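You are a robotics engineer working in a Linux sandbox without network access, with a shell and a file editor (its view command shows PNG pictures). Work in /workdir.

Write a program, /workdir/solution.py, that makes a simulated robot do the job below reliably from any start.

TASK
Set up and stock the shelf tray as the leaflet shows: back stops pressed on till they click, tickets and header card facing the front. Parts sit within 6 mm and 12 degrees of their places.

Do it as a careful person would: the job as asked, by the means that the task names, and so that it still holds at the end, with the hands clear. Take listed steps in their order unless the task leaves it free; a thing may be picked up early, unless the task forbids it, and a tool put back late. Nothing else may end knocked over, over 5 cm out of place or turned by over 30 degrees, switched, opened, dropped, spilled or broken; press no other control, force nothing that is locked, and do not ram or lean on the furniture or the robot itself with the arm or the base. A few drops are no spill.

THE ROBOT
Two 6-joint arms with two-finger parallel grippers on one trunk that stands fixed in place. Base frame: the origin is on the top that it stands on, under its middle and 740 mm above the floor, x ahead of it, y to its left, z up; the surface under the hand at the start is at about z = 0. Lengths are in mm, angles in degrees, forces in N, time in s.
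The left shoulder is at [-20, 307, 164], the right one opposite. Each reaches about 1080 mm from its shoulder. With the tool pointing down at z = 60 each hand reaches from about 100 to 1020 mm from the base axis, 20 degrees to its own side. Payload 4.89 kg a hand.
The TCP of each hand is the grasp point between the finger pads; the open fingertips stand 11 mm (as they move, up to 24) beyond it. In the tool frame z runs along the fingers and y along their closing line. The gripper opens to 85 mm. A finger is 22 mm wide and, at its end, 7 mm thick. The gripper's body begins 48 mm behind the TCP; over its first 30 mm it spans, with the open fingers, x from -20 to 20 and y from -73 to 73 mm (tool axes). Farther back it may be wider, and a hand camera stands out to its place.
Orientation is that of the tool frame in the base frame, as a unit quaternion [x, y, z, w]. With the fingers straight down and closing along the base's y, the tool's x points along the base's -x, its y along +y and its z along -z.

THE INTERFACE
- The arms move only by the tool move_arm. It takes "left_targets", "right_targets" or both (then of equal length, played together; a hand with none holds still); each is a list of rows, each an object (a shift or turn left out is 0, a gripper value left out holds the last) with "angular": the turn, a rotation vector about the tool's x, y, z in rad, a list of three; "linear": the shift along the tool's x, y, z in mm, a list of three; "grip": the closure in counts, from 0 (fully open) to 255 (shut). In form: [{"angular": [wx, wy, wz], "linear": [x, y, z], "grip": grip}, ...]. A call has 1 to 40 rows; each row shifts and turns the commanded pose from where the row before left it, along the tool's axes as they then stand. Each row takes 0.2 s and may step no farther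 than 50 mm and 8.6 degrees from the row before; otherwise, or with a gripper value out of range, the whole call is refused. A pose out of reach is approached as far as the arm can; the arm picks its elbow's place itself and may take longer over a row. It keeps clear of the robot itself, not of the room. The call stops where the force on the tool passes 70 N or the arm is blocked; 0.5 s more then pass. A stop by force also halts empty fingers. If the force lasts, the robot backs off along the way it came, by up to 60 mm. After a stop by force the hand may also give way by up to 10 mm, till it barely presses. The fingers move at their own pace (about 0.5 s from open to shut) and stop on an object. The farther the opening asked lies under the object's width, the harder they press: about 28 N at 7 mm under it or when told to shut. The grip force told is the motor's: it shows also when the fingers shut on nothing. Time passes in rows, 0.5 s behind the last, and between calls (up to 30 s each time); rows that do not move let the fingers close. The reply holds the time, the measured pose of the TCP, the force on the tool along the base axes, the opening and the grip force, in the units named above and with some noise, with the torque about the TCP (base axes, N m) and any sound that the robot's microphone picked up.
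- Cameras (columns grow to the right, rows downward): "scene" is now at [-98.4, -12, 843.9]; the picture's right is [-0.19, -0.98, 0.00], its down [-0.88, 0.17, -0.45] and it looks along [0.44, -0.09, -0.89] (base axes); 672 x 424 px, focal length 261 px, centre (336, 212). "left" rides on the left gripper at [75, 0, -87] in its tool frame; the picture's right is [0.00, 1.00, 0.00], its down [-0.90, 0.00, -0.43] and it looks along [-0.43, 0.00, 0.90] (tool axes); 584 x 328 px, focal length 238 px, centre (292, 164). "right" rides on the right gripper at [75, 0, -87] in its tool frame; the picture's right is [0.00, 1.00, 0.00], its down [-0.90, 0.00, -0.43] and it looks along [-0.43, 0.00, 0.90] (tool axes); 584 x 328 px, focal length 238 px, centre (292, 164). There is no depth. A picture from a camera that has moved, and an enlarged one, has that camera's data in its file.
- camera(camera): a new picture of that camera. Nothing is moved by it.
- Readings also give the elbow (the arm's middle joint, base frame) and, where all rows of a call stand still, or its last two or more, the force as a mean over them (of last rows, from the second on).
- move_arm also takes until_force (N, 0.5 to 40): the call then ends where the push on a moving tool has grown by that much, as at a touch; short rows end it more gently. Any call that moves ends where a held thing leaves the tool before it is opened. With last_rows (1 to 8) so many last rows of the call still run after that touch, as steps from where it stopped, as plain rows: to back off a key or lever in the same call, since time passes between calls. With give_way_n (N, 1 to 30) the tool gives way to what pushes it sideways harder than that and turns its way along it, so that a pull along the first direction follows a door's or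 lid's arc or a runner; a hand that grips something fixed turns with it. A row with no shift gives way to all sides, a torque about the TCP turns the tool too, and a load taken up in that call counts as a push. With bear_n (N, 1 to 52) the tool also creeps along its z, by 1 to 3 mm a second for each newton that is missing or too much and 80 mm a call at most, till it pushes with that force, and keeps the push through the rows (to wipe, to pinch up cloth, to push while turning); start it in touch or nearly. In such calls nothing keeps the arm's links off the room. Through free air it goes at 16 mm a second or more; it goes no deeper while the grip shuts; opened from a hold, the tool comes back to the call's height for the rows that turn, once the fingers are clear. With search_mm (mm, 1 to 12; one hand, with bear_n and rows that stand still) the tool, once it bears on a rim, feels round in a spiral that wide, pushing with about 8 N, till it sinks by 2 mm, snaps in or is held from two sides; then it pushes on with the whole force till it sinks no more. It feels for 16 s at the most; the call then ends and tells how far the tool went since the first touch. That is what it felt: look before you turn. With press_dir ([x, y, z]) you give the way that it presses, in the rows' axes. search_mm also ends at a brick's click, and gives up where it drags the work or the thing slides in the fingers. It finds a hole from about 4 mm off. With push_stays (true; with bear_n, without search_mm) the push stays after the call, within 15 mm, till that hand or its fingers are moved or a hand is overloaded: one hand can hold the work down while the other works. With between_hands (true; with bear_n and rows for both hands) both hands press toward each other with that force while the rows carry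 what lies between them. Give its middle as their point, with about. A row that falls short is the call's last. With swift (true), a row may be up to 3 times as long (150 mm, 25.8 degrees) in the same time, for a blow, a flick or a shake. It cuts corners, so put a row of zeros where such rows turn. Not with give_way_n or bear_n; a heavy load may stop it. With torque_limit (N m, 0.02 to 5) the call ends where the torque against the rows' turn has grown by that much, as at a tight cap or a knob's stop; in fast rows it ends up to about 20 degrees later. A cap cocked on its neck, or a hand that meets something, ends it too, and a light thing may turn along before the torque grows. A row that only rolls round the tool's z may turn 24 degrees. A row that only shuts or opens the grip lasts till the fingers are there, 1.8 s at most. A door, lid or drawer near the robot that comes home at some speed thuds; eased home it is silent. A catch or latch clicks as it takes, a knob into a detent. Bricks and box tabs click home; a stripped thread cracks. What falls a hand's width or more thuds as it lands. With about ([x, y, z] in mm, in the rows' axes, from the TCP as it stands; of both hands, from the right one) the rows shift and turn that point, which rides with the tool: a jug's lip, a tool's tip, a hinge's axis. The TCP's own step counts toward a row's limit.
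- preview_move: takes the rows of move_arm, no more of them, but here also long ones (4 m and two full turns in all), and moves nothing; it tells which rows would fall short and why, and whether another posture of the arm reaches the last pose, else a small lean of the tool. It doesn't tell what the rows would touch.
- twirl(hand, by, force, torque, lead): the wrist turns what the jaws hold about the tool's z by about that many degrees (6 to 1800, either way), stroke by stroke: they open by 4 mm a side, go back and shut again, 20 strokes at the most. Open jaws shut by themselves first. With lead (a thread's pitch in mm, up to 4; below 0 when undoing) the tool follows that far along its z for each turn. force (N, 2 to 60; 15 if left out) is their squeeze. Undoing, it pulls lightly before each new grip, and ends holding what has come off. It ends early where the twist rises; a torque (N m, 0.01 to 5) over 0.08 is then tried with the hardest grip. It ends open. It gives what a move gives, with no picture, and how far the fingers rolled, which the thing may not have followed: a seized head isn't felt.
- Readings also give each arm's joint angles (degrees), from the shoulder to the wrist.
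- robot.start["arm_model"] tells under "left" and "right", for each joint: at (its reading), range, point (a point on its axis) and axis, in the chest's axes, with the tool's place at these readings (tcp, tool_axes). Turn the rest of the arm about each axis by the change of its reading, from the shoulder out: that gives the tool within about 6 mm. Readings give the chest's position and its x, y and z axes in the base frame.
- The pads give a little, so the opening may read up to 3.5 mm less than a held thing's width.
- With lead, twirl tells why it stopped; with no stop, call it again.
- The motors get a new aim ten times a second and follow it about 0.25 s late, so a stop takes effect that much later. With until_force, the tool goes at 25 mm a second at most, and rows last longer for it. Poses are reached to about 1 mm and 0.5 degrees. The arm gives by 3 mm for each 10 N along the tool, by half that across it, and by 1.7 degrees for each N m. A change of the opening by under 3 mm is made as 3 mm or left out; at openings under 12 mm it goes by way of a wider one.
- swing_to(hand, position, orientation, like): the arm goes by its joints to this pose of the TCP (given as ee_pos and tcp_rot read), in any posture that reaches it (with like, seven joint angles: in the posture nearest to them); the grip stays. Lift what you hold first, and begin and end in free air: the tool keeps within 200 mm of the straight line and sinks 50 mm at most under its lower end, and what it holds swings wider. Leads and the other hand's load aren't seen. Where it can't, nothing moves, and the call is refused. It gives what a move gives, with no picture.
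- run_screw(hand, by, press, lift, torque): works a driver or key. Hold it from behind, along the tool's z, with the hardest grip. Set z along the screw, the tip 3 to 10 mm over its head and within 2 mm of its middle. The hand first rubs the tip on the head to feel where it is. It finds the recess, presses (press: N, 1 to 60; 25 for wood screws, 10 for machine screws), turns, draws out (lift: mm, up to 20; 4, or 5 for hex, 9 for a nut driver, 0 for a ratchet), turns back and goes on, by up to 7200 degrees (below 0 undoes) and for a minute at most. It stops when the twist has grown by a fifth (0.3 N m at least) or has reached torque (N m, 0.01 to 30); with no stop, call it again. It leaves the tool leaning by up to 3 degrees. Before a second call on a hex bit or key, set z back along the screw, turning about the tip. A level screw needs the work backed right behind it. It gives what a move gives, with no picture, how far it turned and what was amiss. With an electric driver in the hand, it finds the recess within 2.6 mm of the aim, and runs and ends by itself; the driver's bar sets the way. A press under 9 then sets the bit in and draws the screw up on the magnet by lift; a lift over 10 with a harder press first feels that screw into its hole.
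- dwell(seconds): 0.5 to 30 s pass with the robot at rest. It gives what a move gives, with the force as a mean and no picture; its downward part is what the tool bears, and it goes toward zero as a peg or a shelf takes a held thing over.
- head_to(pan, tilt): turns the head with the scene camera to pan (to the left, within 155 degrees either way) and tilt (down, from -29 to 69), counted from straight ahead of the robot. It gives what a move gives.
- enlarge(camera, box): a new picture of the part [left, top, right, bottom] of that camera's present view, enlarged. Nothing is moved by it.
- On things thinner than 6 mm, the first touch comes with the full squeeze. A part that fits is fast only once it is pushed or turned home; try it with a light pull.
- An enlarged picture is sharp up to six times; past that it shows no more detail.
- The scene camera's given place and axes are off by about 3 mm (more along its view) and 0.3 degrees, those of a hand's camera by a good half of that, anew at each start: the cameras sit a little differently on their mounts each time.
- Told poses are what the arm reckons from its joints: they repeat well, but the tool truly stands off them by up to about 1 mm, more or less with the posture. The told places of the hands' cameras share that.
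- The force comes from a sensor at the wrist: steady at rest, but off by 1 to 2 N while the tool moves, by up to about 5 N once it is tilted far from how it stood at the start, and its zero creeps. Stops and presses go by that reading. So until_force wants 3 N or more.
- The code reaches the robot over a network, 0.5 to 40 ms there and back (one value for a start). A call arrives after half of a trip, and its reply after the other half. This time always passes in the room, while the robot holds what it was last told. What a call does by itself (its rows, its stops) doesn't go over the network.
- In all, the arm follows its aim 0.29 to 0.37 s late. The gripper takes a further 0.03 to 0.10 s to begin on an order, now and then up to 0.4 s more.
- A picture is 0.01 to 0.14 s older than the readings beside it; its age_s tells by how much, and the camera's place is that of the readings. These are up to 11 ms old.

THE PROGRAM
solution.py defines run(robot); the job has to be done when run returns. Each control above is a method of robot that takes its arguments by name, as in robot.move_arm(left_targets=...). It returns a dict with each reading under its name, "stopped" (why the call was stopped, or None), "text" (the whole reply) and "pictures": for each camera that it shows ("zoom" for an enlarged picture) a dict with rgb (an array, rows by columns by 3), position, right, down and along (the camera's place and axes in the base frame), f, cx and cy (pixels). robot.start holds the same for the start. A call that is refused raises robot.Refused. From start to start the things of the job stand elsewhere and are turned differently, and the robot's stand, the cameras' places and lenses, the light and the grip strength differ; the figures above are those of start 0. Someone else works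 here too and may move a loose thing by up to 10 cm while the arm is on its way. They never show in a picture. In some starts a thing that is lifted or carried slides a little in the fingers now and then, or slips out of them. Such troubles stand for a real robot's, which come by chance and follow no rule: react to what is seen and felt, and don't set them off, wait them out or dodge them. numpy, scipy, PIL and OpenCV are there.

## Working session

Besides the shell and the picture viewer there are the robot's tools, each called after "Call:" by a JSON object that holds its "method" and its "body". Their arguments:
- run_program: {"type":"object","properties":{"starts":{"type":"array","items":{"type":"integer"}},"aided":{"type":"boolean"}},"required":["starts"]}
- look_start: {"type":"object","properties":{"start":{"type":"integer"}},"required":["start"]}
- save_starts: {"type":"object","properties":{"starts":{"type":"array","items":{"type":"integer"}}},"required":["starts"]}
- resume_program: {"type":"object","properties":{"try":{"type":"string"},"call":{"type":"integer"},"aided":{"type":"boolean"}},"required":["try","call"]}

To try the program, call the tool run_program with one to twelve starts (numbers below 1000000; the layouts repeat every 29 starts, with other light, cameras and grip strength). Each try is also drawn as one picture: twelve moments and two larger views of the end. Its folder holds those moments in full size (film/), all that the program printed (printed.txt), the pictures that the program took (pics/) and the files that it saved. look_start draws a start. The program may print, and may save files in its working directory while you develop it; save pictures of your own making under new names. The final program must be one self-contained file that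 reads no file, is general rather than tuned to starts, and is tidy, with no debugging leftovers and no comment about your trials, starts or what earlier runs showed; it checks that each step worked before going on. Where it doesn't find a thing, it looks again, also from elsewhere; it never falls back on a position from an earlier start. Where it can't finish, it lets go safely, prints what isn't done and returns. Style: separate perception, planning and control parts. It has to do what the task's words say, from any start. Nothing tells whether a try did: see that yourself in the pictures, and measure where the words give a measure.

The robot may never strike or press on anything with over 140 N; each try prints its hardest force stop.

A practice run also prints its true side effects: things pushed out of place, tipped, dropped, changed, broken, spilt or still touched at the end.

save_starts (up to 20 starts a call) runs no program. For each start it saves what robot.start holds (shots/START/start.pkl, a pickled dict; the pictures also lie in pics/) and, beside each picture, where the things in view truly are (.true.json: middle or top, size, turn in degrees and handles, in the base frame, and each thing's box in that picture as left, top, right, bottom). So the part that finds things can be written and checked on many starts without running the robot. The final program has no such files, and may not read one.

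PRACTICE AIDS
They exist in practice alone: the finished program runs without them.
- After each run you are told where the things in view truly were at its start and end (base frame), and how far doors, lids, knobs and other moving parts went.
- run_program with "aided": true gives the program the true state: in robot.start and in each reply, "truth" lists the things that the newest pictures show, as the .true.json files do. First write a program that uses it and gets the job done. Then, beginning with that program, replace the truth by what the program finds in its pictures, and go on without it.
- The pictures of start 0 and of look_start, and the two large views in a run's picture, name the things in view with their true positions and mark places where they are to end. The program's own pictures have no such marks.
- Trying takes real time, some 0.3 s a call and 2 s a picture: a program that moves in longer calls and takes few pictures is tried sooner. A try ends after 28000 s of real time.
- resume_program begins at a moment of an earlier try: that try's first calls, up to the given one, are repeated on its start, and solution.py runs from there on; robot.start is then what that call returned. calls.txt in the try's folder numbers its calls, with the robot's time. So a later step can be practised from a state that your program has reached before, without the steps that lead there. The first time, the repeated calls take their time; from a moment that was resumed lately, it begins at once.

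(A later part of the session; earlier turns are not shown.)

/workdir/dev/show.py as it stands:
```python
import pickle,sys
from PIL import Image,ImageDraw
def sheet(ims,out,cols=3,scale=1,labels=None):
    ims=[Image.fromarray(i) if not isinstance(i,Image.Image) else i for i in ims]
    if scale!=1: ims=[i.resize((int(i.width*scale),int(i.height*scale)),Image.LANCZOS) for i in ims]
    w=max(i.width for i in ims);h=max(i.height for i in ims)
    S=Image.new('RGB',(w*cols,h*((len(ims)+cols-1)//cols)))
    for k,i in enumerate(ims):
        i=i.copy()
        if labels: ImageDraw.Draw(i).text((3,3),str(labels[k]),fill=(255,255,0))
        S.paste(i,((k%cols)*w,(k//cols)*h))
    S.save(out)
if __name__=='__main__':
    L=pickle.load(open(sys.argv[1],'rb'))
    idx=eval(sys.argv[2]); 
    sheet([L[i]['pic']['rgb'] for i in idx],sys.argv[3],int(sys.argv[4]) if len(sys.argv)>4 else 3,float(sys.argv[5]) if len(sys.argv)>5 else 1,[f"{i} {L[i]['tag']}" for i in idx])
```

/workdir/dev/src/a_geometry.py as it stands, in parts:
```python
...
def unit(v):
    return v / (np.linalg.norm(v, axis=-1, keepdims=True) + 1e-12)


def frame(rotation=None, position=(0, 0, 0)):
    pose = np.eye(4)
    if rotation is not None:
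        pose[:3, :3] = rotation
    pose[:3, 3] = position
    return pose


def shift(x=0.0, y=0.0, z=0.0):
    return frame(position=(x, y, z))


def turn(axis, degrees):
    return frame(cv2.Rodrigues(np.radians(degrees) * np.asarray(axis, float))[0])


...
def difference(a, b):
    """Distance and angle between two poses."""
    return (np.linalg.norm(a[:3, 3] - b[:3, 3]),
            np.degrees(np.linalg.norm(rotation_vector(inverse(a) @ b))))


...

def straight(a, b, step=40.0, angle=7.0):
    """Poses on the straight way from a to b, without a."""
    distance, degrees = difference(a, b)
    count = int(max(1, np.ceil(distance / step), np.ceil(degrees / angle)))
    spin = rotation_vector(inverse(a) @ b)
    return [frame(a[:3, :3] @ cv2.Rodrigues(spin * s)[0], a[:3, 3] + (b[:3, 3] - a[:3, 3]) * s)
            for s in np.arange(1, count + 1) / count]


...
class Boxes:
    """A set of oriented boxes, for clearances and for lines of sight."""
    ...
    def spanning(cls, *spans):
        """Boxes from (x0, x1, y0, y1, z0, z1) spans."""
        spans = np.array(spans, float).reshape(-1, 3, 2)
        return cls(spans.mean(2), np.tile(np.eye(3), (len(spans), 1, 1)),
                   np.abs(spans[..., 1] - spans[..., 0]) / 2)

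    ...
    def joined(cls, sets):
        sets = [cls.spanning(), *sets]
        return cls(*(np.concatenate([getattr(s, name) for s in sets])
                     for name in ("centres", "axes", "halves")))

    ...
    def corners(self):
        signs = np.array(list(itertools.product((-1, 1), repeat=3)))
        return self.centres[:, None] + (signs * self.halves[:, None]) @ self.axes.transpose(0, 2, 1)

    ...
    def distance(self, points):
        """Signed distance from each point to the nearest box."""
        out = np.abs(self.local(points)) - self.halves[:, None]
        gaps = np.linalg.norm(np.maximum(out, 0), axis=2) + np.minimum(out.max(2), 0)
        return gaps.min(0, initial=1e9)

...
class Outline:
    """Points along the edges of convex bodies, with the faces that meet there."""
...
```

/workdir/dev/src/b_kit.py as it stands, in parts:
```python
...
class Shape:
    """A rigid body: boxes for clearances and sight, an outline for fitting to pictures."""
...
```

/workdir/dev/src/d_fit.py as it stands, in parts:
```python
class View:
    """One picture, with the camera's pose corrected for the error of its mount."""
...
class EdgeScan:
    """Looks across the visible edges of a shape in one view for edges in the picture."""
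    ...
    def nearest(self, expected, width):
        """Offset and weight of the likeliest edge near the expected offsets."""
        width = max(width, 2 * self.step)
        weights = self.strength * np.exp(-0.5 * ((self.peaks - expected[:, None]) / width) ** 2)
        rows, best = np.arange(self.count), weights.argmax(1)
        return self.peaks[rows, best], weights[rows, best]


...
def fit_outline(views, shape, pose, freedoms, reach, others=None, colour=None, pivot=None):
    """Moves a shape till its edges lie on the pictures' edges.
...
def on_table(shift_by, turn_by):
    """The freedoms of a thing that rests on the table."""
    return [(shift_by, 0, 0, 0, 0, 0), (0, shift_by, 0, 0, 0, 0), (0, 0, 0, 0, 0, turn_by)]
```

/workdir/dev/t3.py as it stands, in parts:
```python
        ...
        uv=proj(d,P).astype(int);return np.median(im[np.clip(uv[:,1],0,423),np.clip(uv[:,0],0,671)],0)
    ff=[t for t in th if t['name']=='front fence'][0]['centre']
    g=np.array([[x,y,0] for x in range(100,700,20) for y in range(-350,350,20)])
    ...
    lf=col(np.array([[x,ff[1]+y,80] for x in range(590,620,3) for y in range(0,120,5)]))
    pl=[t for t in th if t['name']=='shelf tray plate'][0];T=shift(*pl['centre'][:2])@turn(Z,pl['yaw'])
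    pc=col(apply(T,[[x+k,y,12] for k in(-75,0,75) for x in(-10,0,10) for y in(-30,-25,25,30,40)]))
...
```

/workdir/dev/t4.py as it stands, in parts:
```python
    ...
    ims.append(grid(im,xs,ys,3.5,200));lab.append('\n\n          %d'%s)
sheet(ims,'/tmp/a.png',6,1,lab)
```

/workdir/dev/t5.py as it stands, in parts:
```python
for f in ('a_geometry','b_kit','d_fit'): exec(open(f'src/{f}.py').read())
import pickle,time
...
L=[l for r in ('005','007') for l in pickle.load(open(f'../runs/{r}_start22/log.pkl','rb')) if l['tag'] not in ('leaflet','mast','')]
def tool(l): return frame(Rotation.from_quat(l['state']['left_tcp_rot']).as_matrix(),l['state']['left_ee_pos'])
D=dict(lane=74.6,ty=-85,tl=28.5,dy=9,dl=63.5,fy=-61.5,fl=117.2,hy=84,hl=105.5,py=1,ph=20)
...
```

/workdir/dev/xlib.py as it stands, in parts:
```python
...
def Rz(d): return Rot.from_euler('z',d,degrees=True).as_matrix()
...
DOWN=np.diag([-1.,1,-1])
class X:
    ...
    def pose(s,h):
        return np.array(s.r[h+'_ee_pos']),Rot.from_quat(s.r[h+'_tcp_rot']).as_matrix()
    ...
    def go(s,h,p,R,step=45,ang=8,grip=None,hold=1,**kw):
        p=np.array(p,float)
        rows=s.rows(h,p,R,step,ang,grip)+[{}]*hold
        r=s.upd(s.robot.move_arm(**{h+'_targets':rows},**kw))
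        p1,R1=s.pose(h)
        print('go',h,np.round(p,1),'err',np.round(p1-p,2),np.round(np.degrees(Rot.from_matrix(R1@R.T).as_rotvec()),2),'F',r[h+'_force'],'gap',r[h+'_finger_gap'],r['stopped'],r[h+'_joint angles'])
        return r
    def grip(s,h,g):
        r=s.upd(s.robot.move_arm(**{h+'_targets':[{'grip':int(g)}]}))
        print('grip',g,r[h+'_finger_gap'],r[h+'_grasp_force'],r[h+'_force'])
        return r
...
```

```bash
cd /workdir/dev; cat > dims.py <<'E'
for f in ('a_geometry','b_kit','d_fit'): exec(open(f'src/{f}.py').read())
import pickle,sys
from show import sheet
from scipy.optimize import minimize
L=pickle.load(open('../runs/006_start22/log.pkl','rb'))
ERR=np.array([.1,-.87,-3.05,-.04,-.26,.07])
def tool(l,h): return frame(Rotation.from_quat(l['state'][h+'_tcp_rot']).as_matrix(),l['state'][h+'_ee_pos'])
F=Boxes.spanning((-16,16,40,75,-100,13),(-16,16,-75,-40,-100,13))
def view(i,err=ERR):
    v=View(L[i]['pic'],err); v.blockers=F.at(tool(L[i],L[i]['cam'])); return v
def overlay(v,S,T,z=2):
    im=cv2.resize(np.clip(v.rgb,0,255).astype(np.uint8),None,fx=z,fy=z,interpolation=cv2.INTER_CUBIC)
    s=EdgeScan(v,S,T,2,Boxes.spanning())
    for p in s.pixels: cv2.circle(im,(int(p[0]*z*16-8),int(p[1]*z*16-8)),16,(0,0,255),-1,cv2.LINE_AA,4)
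    return im
def score(v,S,T,w):
    s=EdgeScan(v,S,T,3*w,Boxes.spanning())
    return s.nearest(np.zeros(s.count),w)[1].mean() if s.count else 0
def stop(d):
    return Shape([(-d['w'],d['w'],-10,10,-36,-36+d['h']),(-22,22,-d['t'],d['t'],-36+d['h'],36)],spacing=2)
def tune(make,d,groups):
    for w in (1.5,.7,.4):
        for it in range(2):
            S=make(d)
            for g in groups: g[1]=fit_outline(g[0],S,g[1],on_table(2,2),3).pose
            for k in d:
                c=d[k]+np.linspace(-2,2,9)*w
                sc=[sum(score(v,make({**d,k:x}),g[1],w) for g in groups for v in g[0]) for x in c]
                d[k]=round(float(c[np.argmax(sc)]),2)
        print(w,d,max(sc)/sum(len(g[0]) for g in groups))
    return make(d)
if __name__=='__main__':
    g=[[[view(i) for i in (7,8,9,10)],shift(332,303,36)@turn(Z,-63)]]
    S=tune(stop,dict(w=18,h=18,t=4),g); print(g[0][1].round(2))
    ims=[overlay(v,S,g[0][1],1) for v in g[0][0]]
    T=shift(388,415,8)@turn(Z,28+90)@turn(X,96)
    vs=[view(i) for i in (3,4,5,6)]
    f=fit_outline(vs,S,T,on_table(3,3),4);f=fit_outline(vs,S,f.pose,[(0,0,1,0,0,0),(0,0,0,2,0,0),(1,0,0,0,0,0),(0,1,0,0,0,0)],2,pivot=frame(turn(Z,118)[:3,:3],f.pose[:3,3]))
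    print(f.pose.round(3),f.support)
    ims+=[overlay(v,S,f.pose,1) for v in vs]
    def rack(d):
        b=[];sp=[]
        for k in (-1.5,-.5,.5,1.5):
            y=k*34
            b.append(np.array([(s*x,y+t,z) for s in (-1,1) for t in (-2,2) for x,z in ((60,20),(60,63-d['cz']),(60-d['cx'],63))],float))
            sp+=[(-60,60,y-2,y+2,20,45),(-45,45,y-2,y+2,20,63)]
        return Shape(sp,bodies=b)
    g=[[[view(i) for i in (11,12,13)],shift(212.3,244.8,0)@turn(Z,8)]]
    S=tune(rack,dict(cx=15,cz=15),g); print(g[0][1].round(2))
    ims+=[overlay(v,S,g[0][1],1) for v in g[0][0]]
    sheet(ims,'/tmp/a.png',3)
E
python3 dims.py
```

```text
1.5 {'w': 16.5, 'h': 16.5, 't': 4.0} 0.9079056209635901
0.7 {'w': 16.85, 'h': 15.8, 't': 3.65} 0.8552541203551581
0.4 {'w': 17.05, 'h': 15.6, 't': 3.65} 0.7677788218790502
[[  0.44   0.9    0.   332.36]
 [ -0.9    0.44   0.   303.14]
 [  0.     0.     1.    36.  ]
 [  0.     0.     0.     1.  ]]
[[-4.76000e-01  8.60000e-02  8.75000e-01  3.87937e+02]
 [ 8.79000e-01  4.60000e-02  4.74000e-01  4.11527e+02]
 [-0.00000e+00  9.95000e-01 -9.70000e-02  7.57700e+00]
 [ 0.00000e+00  0.00000e+00  0.00000e+00  1.00000e+00]] 0.2909642626011276
1.5 {'cx': 14.25, 'cz': 15.0} 0.9331554053492502
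0.7 {'cx': 14.6, 'cz': 14.65} 0.8531661868672175
0.4 {'cx': 14.8, 'cz': 15.05} 0.7719641322257539
[[ 9.9000e-01 -1.4000e-01  0.0000e+00  2.1254e+02]
 [ 1.4000e-01  9.9000e-01  0.0000e+00  2.4490e+02]
 [ 0.0000e+00  0.0000e+00  1.0000e+00  0.0000e+00]
 [ 0.0000e+00  0.0000e+00  0.0000e+00  1.0000e+00]]
```

View /tmp/a.png

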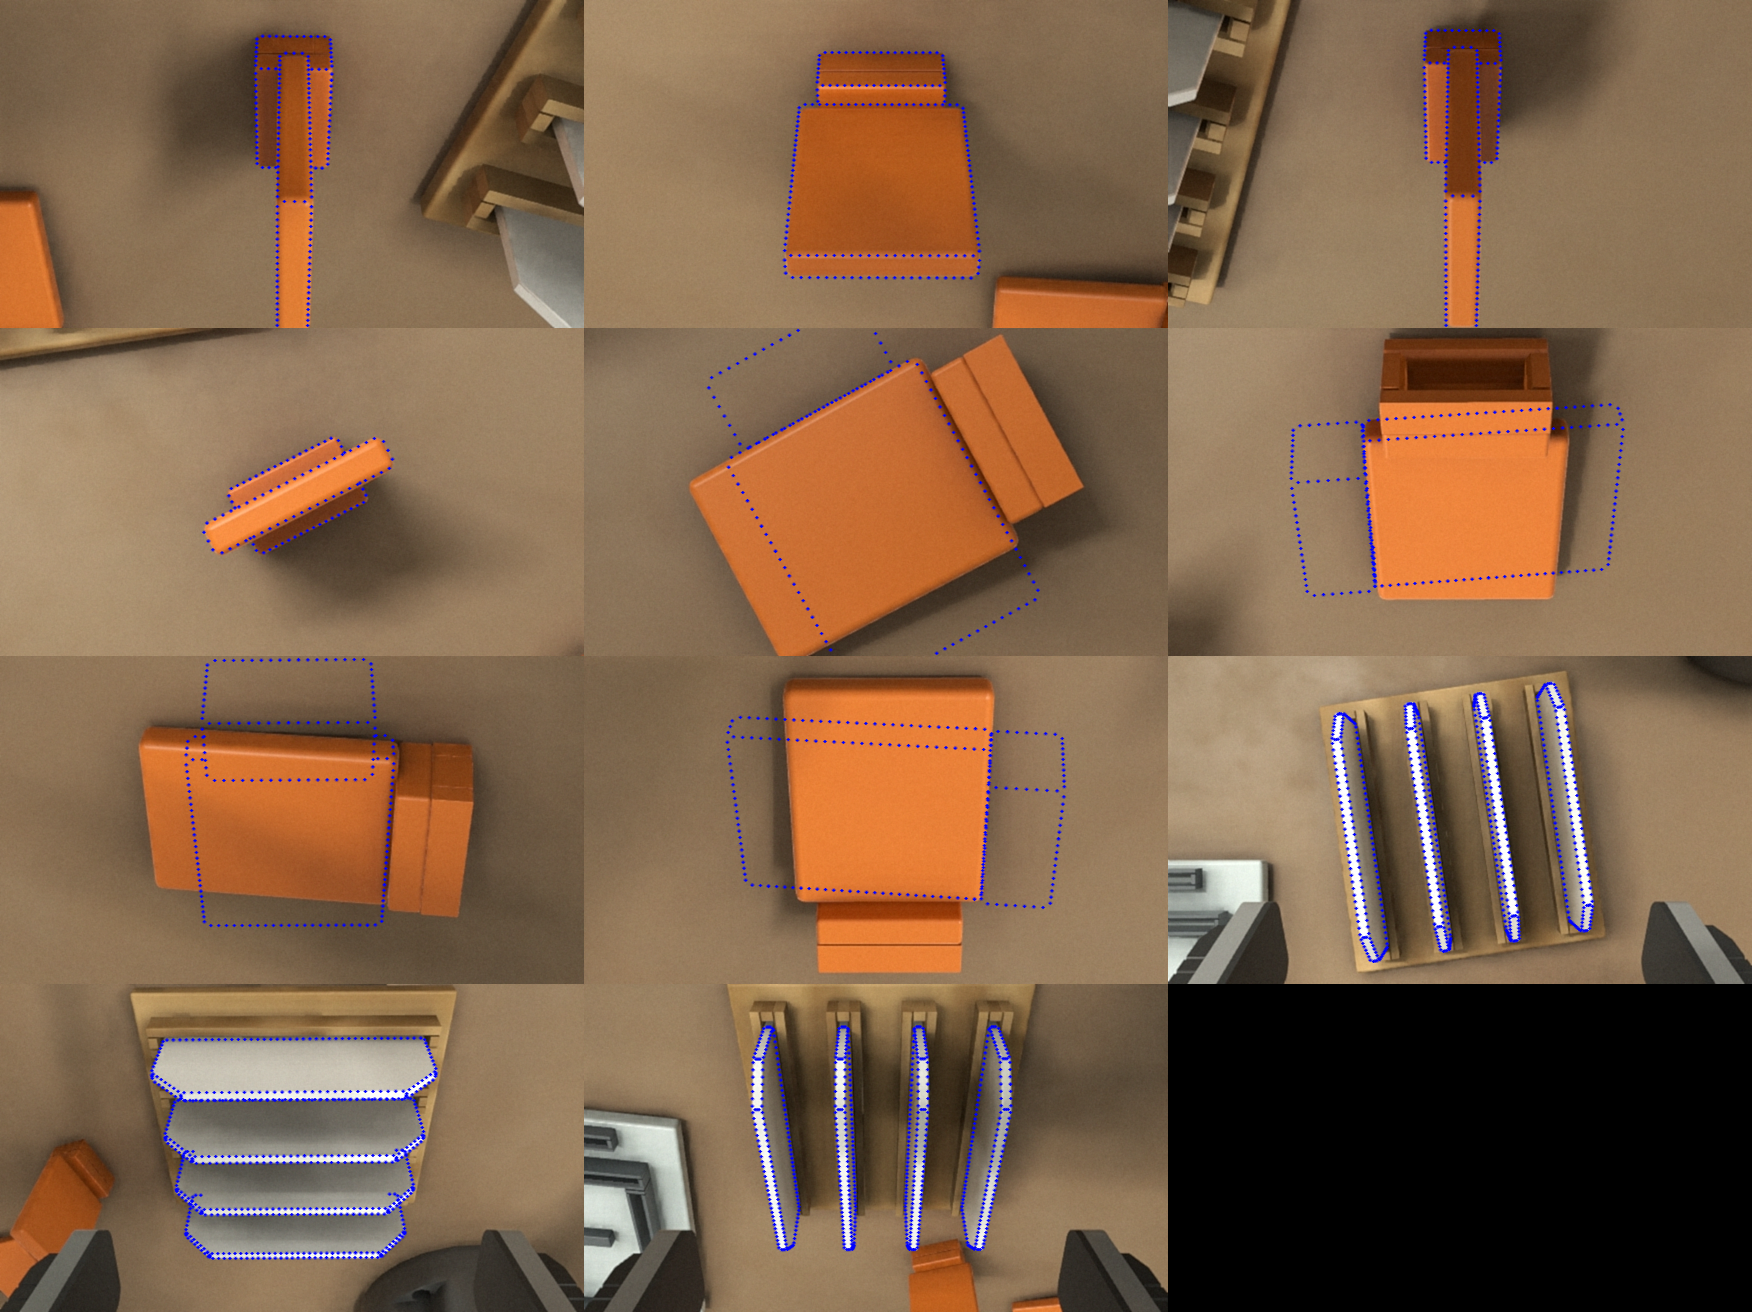

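```bash
cd /workdir/dev; cat > src/b_kit.py <<'E'


# =====================================================================================
# THE KIT, as the leaflet draws it. A part's frame lies in its middle, with x along its
# length and z up; its front looks along -y. The plate's frame lies on its underside.
# =====================================================================================

FLOOR = 12.0                                # top of the plate
LANE = 74.1                                 # from one lane to the next
HOLDER_FLOOR = 8.0
COLOURS = ("purple", "green", "red")        # left to right, seen from the front


class Shape:
    """A rigid body: boxes for clearances and sight, an outline for fitting to pictures."""

    def __init__(self, spans, bodies=None, lines=(), spacing=3.0):
        self.boxes = Boxes.spanning(*spans)
        self.bodies = self.boxes.corners() if bodies is None else np.array(bodies, float)
        self.outline = Outline(self.bodies, spacing, lines)
        self.corners = self.bodies.reshape(-1, 3)
        self.size = np.ptp(self.corners, axis=0)


def centred(length, depth, height):
    return (-length / 2, length / 2, -depth / 2, depth / 2, -height / 2, height / 2)


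@dataclass
class Kind:
    name: str
    shape: Shape
    places: list            # (x, y, turn) on the plate
    rim: float              # how far what takes it stands above the plate's top
    has_front: bool = False

    @property
    def height(self):
        return self.shape.size[2]

    def seat(self, index):
        """Where the part belongs, in the plate's frame."""
        x, y, degrees = self.places[index]
        return shift(x, y, FLOOR + self.height / 2) @ turn(Z, degrees)


def lanes(y):
    return [(k * LANE, y, 0) for k in (-1, 0, 1)]


STOP = Kind("back stop", Shape([(-17, 17, -10, 10, -36, -20.2), (-21.8, 21.8, -3.8, 3.8, -20, 35.8)], spacing=2),
            lanes(0.6), 8)
DIVIDER = Kind("divider", Shape(
    [(-60, 60, -2, 2, -27.5, 12.5), (-52, 52, -2, 2, 12, 20), (-45, 45, -2, 2, 12, 27.5)],
    [[(s * x, y, z) for s in (-1, 1) for y in (-2, 2) for x, z in ((60, -27.5), (60, 12.5), (45, 27.5))]]),
    [(k * LANE, 8.5, 90) for k in (-1.5, -0.5, 0.5, 1.5)], 12)
FENCE = Kind("fence", Shape([centred(226, 4, 36)]), [(0, -62.0, 0)], 12)
CARTON = Kind("carton", Shape([centred(58, 42, 88)]), lanes(-33.0), 0)
TICKET = Kind("ticket", Shape([centred(50, 4, 32)], spacing=2), lanes(-85.6), 8, True)
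HEADER = Kind("header card", Shape([centred(200, 4, 130)]), [(0, 84.0, 0)], 24, True)
STEPS = (STOP, DIVIDER, FENCE, CARTON, TICKET, HEADER)


def plate_shape():
    """The plate with its three pegs and a slot for each thin part."""
    spans, lines = [(-135, 135, -95, 95, 0, FLOOR)], []
    spans += [(x - 11.9, x + 11.9, y - 4.9, y + 4.9, FLOOR, FLOOR + 7.5) for x, y, _ in STOP.places]
    for kind, wall, lip in ((TICKET, 3, 1.8), (DIVIDER, 3, 1.8), (FENCE, 3, 1.8), (HEADER, 4, 2.4)):
        length, width, top = kind.shape.size[0] / 2 + 0.5 + wall, 2.5 + wall, FLOOR + kind.rim
        for x, y, degrees in kind.places:
            along, across = (Y, X) if degrees else (X, Y)
            half = along * length + across * width
            spans.append((x - half[0], x + half[0], y - half[1], y + half[1], FLOOR, top))
            for side in (-1, 1):
                middle = np.array([x, y, top]) + across * side * (width - lip)
                lines.append((middle - along * (length - 3), middle + along * (length - 3), Z, Z))
    return Shape(spans, lines=lines, spacing=4.0)


PLATE = plate_shape()
E
cat > src/c_body.py <<'E'


# =====================================================================================
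# THE ROBOT'S BODY. The left arm mirrors the right one; joints are the six that move.
# =====================================================================================

SIDES = ("left", "right")
MIRROR = np.diag([1.0, -1.0, 1.0, 1.0])
SHOULDER = np.array([60.0, -420.0, 164.0])
UPPER_ARM, FOREARM, WRIST_OFFSET, WRIST, HAND = 425.0, 392.0, 134.0, 100.0, 242.0
JOINT_RANGES = np.array([(-170, 170), (-95, 112), (2, 164), (-66, 273), (-170, 170), (-175, 175)])
OPEN = 85.2
CAMERA_MOUNT = frame(np.array([(0, 1, 0), (-0.9027, 0, -0.4302), (-0.4302, 0, 0.9027)]).T, (75, 0, -87.5))


def other(side):
    return SIDES[side == "left"]


def mirrored(side, pose):
    return MIRROR @ pose @ MIRROR if side == "left" else pose


def base_of(side):
    return mirrored(side, frame(position=SHOULDER))[:3, 3]


class Balls:
    """A set of spheres."""

    def __init__(self, centres, radii):
        self.centres, self.radii = centres, radii

    @classmethod
    def along(cls, *links):
        """Spheres along (start, end, radius, count) links."""
        return cls(np.concatenate([np.linspace(a, b, count) for a, b, _, count in links]),
                   np.concatenate([np.full(count, radius) for _, _, radius, count in links]))

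    def __getitem__(self, rows):
        return Balls(self.centres[rows], self.radii[rows])

    def clearance(self, other):
        if isinstance(other, Boxes):
            return (other.distance(self.centres) - self.radii).min()
        return (np.linalg.norm(self.centres[:, None] - other.centres, axis=2)
                - self.radii[:, None] - other.radii).min()

    def hide(self, points, eye, margin=0.0):
        """Which points cannot be seen from the eye."""
        lengths = np.linalg.norm(points - eye, axis=1)
        depths = np.clip(unit(points - eye) @ (self.centres - eye).T, 0, lengths[:, None])
        return (((self.centres - eye) ** 2).sum(1) - depths ** 2 < (self.radii + margin) ** 2).any(1)


MAST = Balls.along(((-15, 0, 94), (-175, 0, 820), 22, 30), ((-105, 0, 100), (60, 0, 100), 34, 8),
                   ((0, 0, 20), (0, 0, 50), 56, 2))


class Posture:
    """An arm at given joint angles: its tool's pose and its links."""

    ROOT, BASE, FOREARM, WRIST = slice(0, 22), slice(0, 5), slice(22, 39), slice(39, None)

    def __init__(self, side, joints):
        self.side, self.joints = side, np.asarray(joints, float)
        pan, lift, bend, pitch, lean, _ = np.radians(self.joints)
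        ahead, aside = np.array([(np.cos(pan), np.sin(pan), 0), (-np.sin(pan), np.cos(pan), 0)])
        upper, fore, wrist, above = (np.sin(a) * ahead + np.cos(a) * Z for a in (
            lift, lift + bend, lift + bend - pitch + np.pi / 2, lift + bend - pitch))
        down = -above * np.sin(lean) + aside * np.cos(lean)
        elbow = SHOULDER + UPPER_ARM * upper
        fore_end = elbow + FOREARM * fore
        hinge = fore_end + WRIST_OFFSET * aside
        flange = hinge + WRIST * wrist
        tool = frame(np.column_stack([-wrist, np.cross(wrist, down), down]), flange + HAND * down)
        self.tool = mirrored(side, tool @ turn(Z, self.joints[5]))
        self.links = Balls.along(
            (SHOULDER - 150 * Z, SHOULDER + 20 * Z, 64, 5), (SHOULDER + 40 * aside, SHOULDER + 160 * aside, 62, 4),
            (SHOULDER + 138 * aside, elbow + 138 * aside, 52, 13), (elbow + 27 * aside, elbow + 150 * aside, 58, 4),
            (elbow + 7 * aside, fore_end + 7 * aside, 42, 13), (fore_end - 13 * aside, hinge, 42, 5),
            (hinge - 12 * wrist, flange + 10 * wrist, 42, 5), (flange - 20 * down, flange + 105 * down, 42, 5))
        if side == "left":
            self.links.centres[:, 1] *= -1

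    @classmethod
    def reaching(cls, side, pose):
        """The elbow-up posture that puts the tool there, or None."""
        pose = mirrored(side, pose)
        down = pose[:3, 2]
        flange = pose[:3, 3] - HAND * down - SHOULDER
        radius = np.hypot(*flange[:2])
        if radius < WRIST_OFFSET + 10:
            return None
        pan = np.arctan2(flange[1], flange[0]) - np.arcsin(WRIST_OFFSET / radius)
        ahead, aside = np.array([(np.cos(pan), np.sin(pan), 0), (-np.sin(pan), np.cos(pan), 0)])
        wrist = unit(np.cross(down, aside))
        out, up = (flange - WRIST * wrist) @ ahead, (flange - WRIST * wrist)[2]
        cosine = (out ** 2 + up ** 2 - UPPER_ARM ** 2 - FOREARM ** 2) / (2 * UPPER_ARM * FOREARM)
        if abs(cosine) > 0.97 or abs(down @ aside) > 0.93:
            return None
        bend = np.arccos(cosine)
        lift = np.arctan2(out, up) - np.arctan2(FOREARM * np.sin(bend), UPPER_ARM + FOREARM * cosine)
        joints = np.degrees([(pan + np.pi) % (2 * np.pi) - np.pi, lift, bend,
                             lift + bend - np.arctan2(-wrist[2], wrist @ ahead), np.arccos(down @ aside),
                             np.arctan2(pose[:3, 0] @ np.cross(wrist, down), -pose[:3, 0] @ wrist)])
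        if (joints < JOINT_RANGES[:, 0] + 4).any() or (joints > JOINT_RANGES[:, 1] - 4).any():
            return None
        return cls(side, joints)


def fingertip(gap):
    """How far the fingertips stand beyond the TCP."""
    return np.interp(gap, (5, 25, 45, 65, 85), (24.1, 23.6, 21.6, 17.7, 10.9))


def gripper(gap):
    """The gripper's boxes in the tool's frame."""
    tip, inner = fingertip(gap), gap / 2
    spans = [(-20, 20, -42, 42, -103, -49), (-35, 35, -35, 35, -140, -103),
             (-55, -31, -15, 15, -120, -84), (30, 98, -14, 14, -118, -82)]
    for half, near, far, back, front in ((11, inner, inner + 7, tip - 37.5, tip),
                                         (8, inner + 5, inner + 13.5, tip - 37.5, tip - 6.5),
                                         (14, inner + 5, inner + 22, tip - 45, tip - 26),
                                         (14, inner + 5, inner + 33, tip - 62, tip - 38),
                                         (18, 20, 63 + gap / 8.5, -85, tip - 60)):
        spans += [(-half, half, s * near, s * far, back, front) for s in (-1, 1)]
    return Boxes.spanning(*spans)
E
cat > lib.py <<'E'
import glob,os
_D=os.path.dirname(os.path.abspath(__file__))
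exec(compile(''.join(open(f).read() for f in sorted(glob.glob(_D+'/src/*.py'))),'solution','exec'))
import pickle,json,time,sys
def start(s): return pickle.load(open(f'{_D}/../shots/{s}/start.pkl','rb'))
def truth(s):
    return json.load(open(f'{_D}/../shots/{s}/pics/000_scene.true.json'))['things']
def tool_of(r,h): return frame(Rotation.from_quat(r[h+'_tcp_rot']).as_matrix(),r[h+'_ee_pos'])
def joints_of(r,h): return np.delete(r[h+'_joint angles'],2)
E
python3 - <<'E'
from lib import *
e=[]
R=[start(s) for s in range(29)]+[l['state'] for r in ('005','006','007') for l in pickle.load(open(f'../runs/{r}_start22/log.pkl','rb'))]
for r in R:
    for h in SIDES:
        p=Posture(h,joints_of(r,h));T=tool_of(r,h);q=Posture.reaching(h,T)
        e.append((*difference(p.tool,T),np.abs(q.joints-p.joints).max() if q else -1))
e=np.array(e);print(e.max(0),e.mean(0),(e[:,2]<0).sum())
t=time.time()
for i in range(1000): Posture.reaching(h,T)
print(time.time()-t)
E
```

```text
[0.97790538 0.21093961 0.21250698] [0.47348225 0.08481812 0.07151842] 2
0.2617971897125244
```

```bash
cd /workdir/dev; cat > feas.py <<'E'
from lib import *
YC={}
def lay(s):
    out=[]
    for t in truth(s):
        n=t['name'];T=shift(*t['centre'])@turn(Z,t['yaw'])
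        if n=='back stop' and t['tilt']: T=T@turn(X,96)
        out.append((n,T))
    return out
def grasps(kind):
    top=kind.height/2
    spec={'back stop':(0,8,28,(0,),(0,15,-15)),'divider':(0,4,22,(22,-22),(0,15,-15,30,-30)),'fence':(0,4,18,(0,),(0,15,-15,30,-30)),'header card':(0,4,28,(0,),(0,15,-15,30,-30)),
      'carton':(0,42,13.5,(0,),(0,15,-15)),'ticket':(90,50,16,(0,),(0,10,-10,20,-20))}[kind.name]
    for lean in spec[4]:
      for x in spec[3]:
        for flip in (0,180):
            yield lean,shift(x,0,top-spec[2]+8)@turn(Z,spec[0]+flip)@DOWN@turn(Y,lean)@shift(z=8-fingertip(spec[1])),spec[1]
def selfc(p,hand):
    H=hand.at(p.tool)
    return min(p.links[p.ROOT].clearance(H),p.links[p.ROOT].clearance(p.links[p.WRIST]),MAST.clearance(H),MAST.clearance(p.links))
def ok(side,T,gap,obs):
    c=99
    for up in (0,80):
        p=Posture.reaching(side,shift(z=up)@T)
        if p is None: return -99
        G=gripper(gap)
        c=min(c,selfc(p,G))
        if G.at(p.tool).clearance(obs)<1: return -50
    return c
for s in range(29):
    L=lay(s);P=[T for n,T in L if n=='shelf tray plate'][0]@shift(z=-18)
    obs=[PLATE.boxes.at(P)];line=[]
    for kind,names in ((STOP,['back stop']*3),(DIVIDER,['lane divider']*4),(FENCE,['front fence']),(CARTON,['mini liner carton','cotton swab carton','fabric plaster carton']),(TICKET,[c+' price ticket' for c in COLOURS]),(HEADER,['header card'])):
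        for i,n in enumerate(names):
            srcs=[T for m,T in L if m==n]
            seat=P@kind.seat(i);O=Boxes.joined(obs);res={}
            for side in SIDES:
                for lean,G,w in grasps(kind):
                    pl=max(ok(side,seat@turn(Z,f)@G,w+5,O) for f in ((0,) if kind.has_front else (0,180)))
                    pk=max([ok(side,(T if T[2,2]>.5 else shift(*T[:2,3],36))@G,w+12,Boxes.spanning()) for T in srcs]+[-99]) if srcs else 99
                    res[side,lean]=max(res.get((side,lean),(-999,)),(min(pl,pk),pl,pk))
                    res[side,'pl']=max(res.get((side,'pl'),-999),pl);res[side,'pk']=max(res.get((side,'pk'),-999),pk)
            best=max(res[h,0][0] for h in SIDES)
            if best<25:
                b2=max((v[0],k) for k,v in res.items() if not isinstance(k[1],str))
                print(s,n,i,'straight',round(best),'best',round(b2[0]),b2[1],{h:(round(res[h,'pk']),round(res[h,'pl'])) for h in SIDES})
            obs.append(kind.shape.boxes.at(seat))
E
time python3 feas.py
```

```text
0 mini liner carton 0 straight 20 best 20 ('right', 0) {'left': (-99, 97), 'right': (99, 20)}
0 cotton swab carton 1 straight 16 best 16 ('right', 0) {'left': (-99, 99), 'right': (99, 16)}
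0 purple price ticket 0 straight -99 best -50 ('right', 20) {'left': (-99, 82), 'right': (99, -50)}
0 green price ticket 1 straight -99 best 38 ('left', 10) {'left': (38, 69), 'right': (99, -50)}
0 red price ticket 2 straight -99 best -50 ('right', 20) {'left': (-99, 67), 'right': (99, -50)}
3 mini liner carton 0 straight -45 best -45 ('right', 0) {'left': (14, 87), 'right': (4, 87)}
3 purple price ticket 0 straight 24 best 24 ('right', 0) {'left': (-99, 32), 'right': (99, 32)}
5 lane divider 3 straight 24 best 86 ('right', 30) {'left': (99, 73), 'right': (99, 86)}
5 green price ticket 1 straight 13 best 13 ('left', 10) {'left': (16, 99), 'right': (16, 99)}
6 mini liner carton 0 straight -13 best -13 ('left', 0) {'left': (-8, 99), 'right': (-8, 99)}
7 purple price ticket 0 straight -99 best -23 ('left', 20) {'left': (-23, 99), 'right': (20, 74)}
10 lane divider 0 straight 4 best 33 ('right', -30) {'left': (98, 19), 'right': (99, 33)}
10 purple price ticket 0 straight 21 best 37 ('left', -20) {'left': (99, 37), 'right': (99, 37)}
11 lane divider 3 straight 6 best 57 ('right', -30) {'left': (99, 44), 'right': (99, 57)}
12 fabric plaster carton 2 straight 3 best 3 ('right', 0) {'left': (-99, 99), 'right': (59, 99)}
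14 cotton swab carton 1 straight -5 best -5 ('left', 0) {'left': (1, 99), 'right': (1, 99)}
15 lane divider 0 straight 22 best 90 ('left', -30) {'left': (99, 90), 'right': (99, 74)}
23 lane divider 3 straight 7 best 75 ('right', 30) {'left': (99, 45), 'right': (99, 75)}
24 lane divider 3 straight 8 best 57 ('right', -30) {'left': (99, 44), 'right': (99, 57)}
26 fabric plaster carton 2 straight -14 best -14 ('left', 0) {'left': (-8, 26), 'right': (-8, 99)}
27 red price ticket 2 straight -29 best -23 ('right', 20) {'left': (99, -23), 'right': (99, -23)}
28 lane divider 0 straight -8 best 15 ('right', -30) {'left': (99, 7), 'right': (99, 15)}
28 lane divider 1 straight 23 best 40 ('right', 30) {'left': (99, 40), 'right': (99, 40)}
28 purple price ticket 0 straight 21 best 40 ('left', -20) {'left': (96, 40), 'right': (21, 40)}
real	0m35.481s
user	0m35.600s
sys	0m0.044s
```

```bash
cd /workdir; python3 - <<'E'
import pickle,sys
sys.path.insert(0,'/workdir/dev')
from show import sheet
L=pickle.load(open('/workdir/runs/007_start22/log.pkl','rb'))
M=[l for l in L if l['tag']=='mast']
for l in M: print(l['cam'],l['pic']['position'],l['pic']['along'],l['pic']['f'])
sheet([l['pic']['rgb'] for l in M],'/tmp/a.png',2,1.4)
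E
cat dev/e3.py
```

```text
left [397.   60.3 494.9] [-0.7629 -0.0036 -0.6465] 237.7
left [406.5 314.1 509.4] [-0.74   -0.6174 -0.267 ] 237.7
def run(robot):
    x=X(robot)
    x.go('right',[450,-500,300],DOWN)
    x.go('left',[450,100,330],DOWN)
    x.look('left',[328,0,10],280,0,0)
    for yaw,tg in [(0,[245,70,20]),(0,[270,105,20]),(0,[335,70,14]),(0,[405,95,30]),(90,[245,95,20]),(90,[270,105,20]),(90,[335,70,14]),(90,[390,105,25])]:
        for pitch in (25.5,-15):
            x.look('left',tg,200,yaw,pitch)
            x.upd(robot.move_arm(left_targets=[{}]))
            x.zoom('left',cbox(6),f'{yaw} {pitch} {tg}')
    x.go('left',[400,100,250],DOWN)
    # mast
    for p,R in [([330,60,400],DOWN@Ry(75)),([330,250,450],Rz(40)@DOWN@Ry(100))]:
        x.go('left',p,DOWN)
        x.go('left',p,R); x.shot('left','mast')
    x.go('left',[330,250,450],DOWN)
    x.go('left',[400,100,250],DOWN)
    # finger tip height
    for g in (0,60,120,180,240):
        x.grip('left',g)
        x.go('left',[450,230,35],DOWN)
        r=x.go('left',[450,230,0],DOWN,step=2,until_force=5,hold=0)
        r=x.upd(robot.move_arm(left_targets=[{}]*2));print('touch',r['left_finger_gap'],r['left_ee_pos'],r['left_force'])
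        x.go('left',[450,230,45],DOWN)
    x.save()
```

View /tmp/a.png

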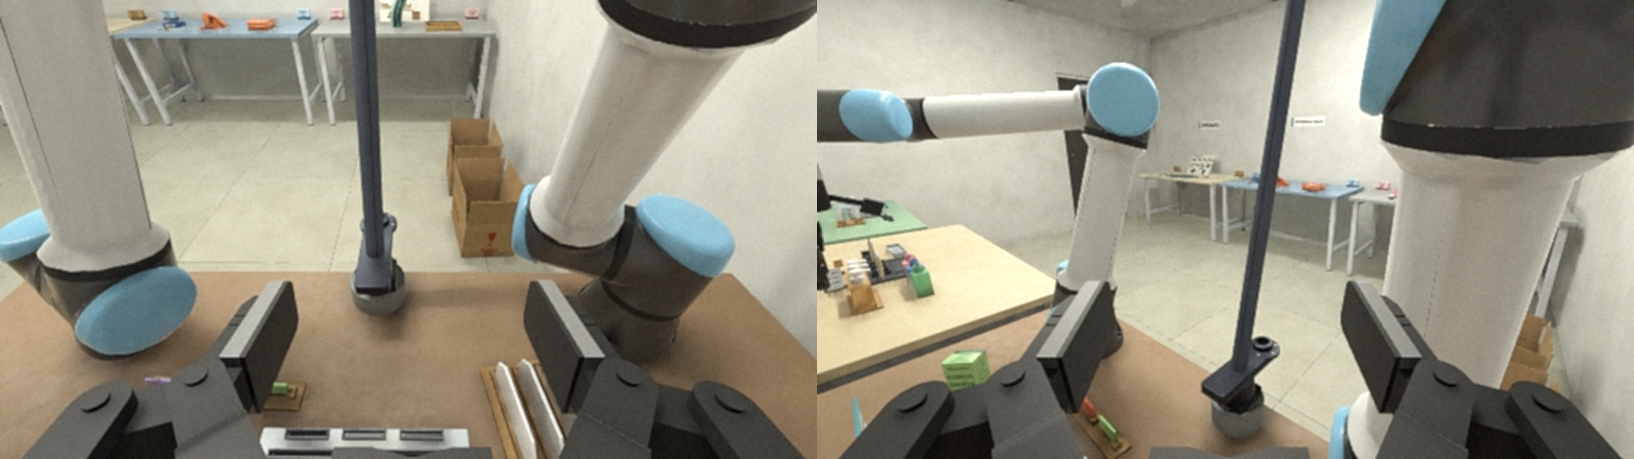

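```bash
cd /workdir/dev; cat > e5.py <<'E'
def run(robot):
    x=X(robot); rng=np.random.default_rng(0); out=[]
    x.go('right',[450,-500,400],DOWN)
    def prev(h,p,R):
        p0,R0=x.pose(h); top=np.array([p[0],p[1],p0[2]])
        rows=[{'linear':(R0.T@(top-p0)).tolist(),'angular':Rot.from_matrix(R0.T@R).as_rotvec().tolist()}]
        n=10
        rows+=[{'linear':(R.T@(np.array(p)-top)/n).tolist()}]*n
        r=robot.preview_move(**{h+'_targets':rows}); out.append((h,np.array(p),R,top,x.r[h+'_finger_gap'],r['text']))
        if len(out)%12==0: print(np.round(p),r['text'])
    x.go('left',[300,100,300],DOWN)
    x.grip('left',90)
    for i in range(120):
        a=rng.uniform(-1.4,1.4);r=rng.uniform(50,190)
        prev('left',[r*np.cos(a),r*np.sin(a),45],Rz(rng.uniform(-170,90))@DOWN)
    x.go('left',[450,400,400],DOWN)
    x.go('right',[350,-400,300],DOWN)
    for i in range(120):
        a=rng.uniform(-1.2,1.7);r=rng.uniform(150,260)
        prev('right',[60+r*np.cos(a),-420+r*np.sin(a),45],Rz(np.degrees(a)-35+rng.uniform(-150,150))@DOWN)
    pickle.dump(out,open('prev.pkl','wb'))
E
cat xlib.py e5.py > ../solution.py
```

```text
(no output)
```

Call:
{"method": "run_program", "body": {"starts": [22], "aided": true}}

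```text
start 22: the program ran to its end; ended at 16 s after 245 calls; force stops 0; side effects: none; picture: runs/010_start22/film.png
truly, at the start (base frame, mm): shelf tray plate middle [328.0, 0.0, 18.0], turned -90.0 degrees; lane divider middle [219.0, 194.0, 36.0], turned 8.0 degrees; lane divider middle [215.0, 228.0, 36.0], turned 8.0 degrees; lane divider middle [210.0, 262.0, 36.0], turned 8.0 degrees; lane divider middle [205.0, 295.0, 36.0], turned 8.0 degrees; front fence middle [472.0, -1.0, 26.0], turned -93.0 degrees; header card middle [452.0, -274.0, 73.0], turned -91.0 degrees; mini liner carton middle [323.0, -209.0, 44.0], turned 52.0 degrees; cotton swab carton middle [306.0, -459.0, 44.0], turned -46.0 degrees; green price ticket middle [188.0, -135.0, 24.0], turned -92.0 degrees; fabric plaster carton middle [556.0, -229.0, 44.0], turned 152.0 degrees; red price ticket middle [186.0, -210.0, 24.0], turned -92.0 degrees; back stop middle [332.0, 303.0, 36.0], turned -63.0 degrees; back stop middle [388.0, 415.0, 8.0], turned 28.0 degrees; back stop middle [555.0, 369.0, 8.0], turned -117.0 degrees; shelf tray leaflet middle [627.0, 79.0, 133.0], turned -88.0 degrees
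truly, at the end (base frame, mm): shelf tray plate middle [328.0, 0.0, 18.0], turned -90.0 degrees; lane divider middle [219.0, 194.0, 36.0], turned 8.0 degrees; lane divider middle [215.0, 228.0, 36.0], turned 8.0 degrees; lane divider middle [210.0, 262.0, 36.0], turned 8.0 degrees; lane divider middle [205.0, 295.0, 36.0], turned 8.0 degrees; front fence middle [472.0, -1.0, 26.0], turned -93.0 degrees; header card middle [452.0, -274.0, 73.0], turned -91.0 degrees; mini liner carton middle [323.0, -209.0, 44.0], turned 52.0 degrees; cotton swab carton middle [306.0, -459.0, 44.0], turned -46.0 degrees; green price ticket middle [188.0, -135.0, 24.0], turned -92.0 degrees; fabric plaster carton middle [556.0, -229.0, 44.0], turned 152.0 degrees; red price ticket middle [186.0, -210.0, 24.0], turned -92.0 degrees; back stop middle [332.0, 303.0, 36.0], turned -63.0 degrees; back stop middle [388.0, 415.0, 8.0], turned 28.0 degrees; back stop middle [555.0, 369.0, 8.0], turned -117.0 degrees; card holder middle [452.0, -274.0, 20.0], turned -91.0 degrees
)
[61. 83. 45.] every row is in reach
[77. 49. 45.] left hand would fall short: row 9, 10, 11 (row 9: the arm would meet the robot's body; short by 19.0 mm and 0.0 degrees; no clear posture reaches the last pose from here; it does with the tool turned by [-14.0, 4.0, 0.0] degrees about the base axes)
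[176.  -8.  45.] every row is in reach
[42. 88. 45.] every row is in reach
go left [450. 400. 400.] err [ 0.2  0.1 -0.7] [-0.11  0.    0.  ] F [-0.9, -0.1, -0.2] gap 55.2 None [-17.2, -16.3, 0.0, 96.0, 79.8, 89.9, -17.2]
go right [ 350. -400.  300.] err [0.  0.1 0. ] [-0.11 -0.11  0.11] F [-0.3, -0.6, -0.5] gap 85.2 None [-23.4, -33.3, 0.0, 120.0, 86.8, 90.0, -23.5]
[  90. -181.   45.] every row is in reach
[ 220. -308.   45.] right hand would fall short: row 10, 11 (row 10: the arm would meet the robot's body; short by 24.0 mm and 0.0 degrees; no clear posture reaches the last pose from here; it does with the tool turned by [-15.0, 3.0, 0.0] degrees about the base axes)
[ 205. -329.   45.] right hand would fall short: row 4, 5, 6, 7, 8, 9, 10, 11 (row 4: the arm would meet the robot's body; short by 14.0 mm and 0.0 degrees; no clear posture reaches the last pose from here; it does with the tool turned by [-13.0, 7.0, 0.0] degrees about the base axes)
[ 118. -173.   45.] every row is in reach
[ 224. -372.   45.] right hand would fall short: row 4, 5, 6, 7, 8, 9, 10, 11 (row 4: the arm would meet the robot's body; short by 14.0 mm and 0.0 degrees; no clear posture reaches the last pose from here; it does with the tool turned by [-5.0, 14.0, 0.0] degrees about the base axes)
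[ 232. -449.   45.] right hand would fall short: row 5, 6, 7, 8, 9, 10, 11 (row 5: the arm would meet the robot's body; short by 27.0 mm and 0.0 degrees; no clear posture reaches the last pose from here; it does with the tool turned by [5.0, 14.0, 0.0] degrees about the base axes)
[ 214. -542.   45.] right hand would fall short: row 8, 9, 10, 11 (row 8: the arm would meet the robot's body; short by 13.0 mm and 0.0 degrees; no clear posture reaches the last pose from here; it does with the tool turned by [5.0, 14.0, 0.0] degrees about the base axes)
[ 263. -297.   45.] every row is in reach
[ 263. -528.   45.] right hand would fall short: row 11 (row 11: the arm would meet the robot's body; short by 21.0 mm and 0.0 degrees; no clear posture reaches the last pose from here; it does with the tool turned by [-5.0, 14.0, 0.0] degrees about the base axes)
[  69. -182.   45.] every row is in reach
```

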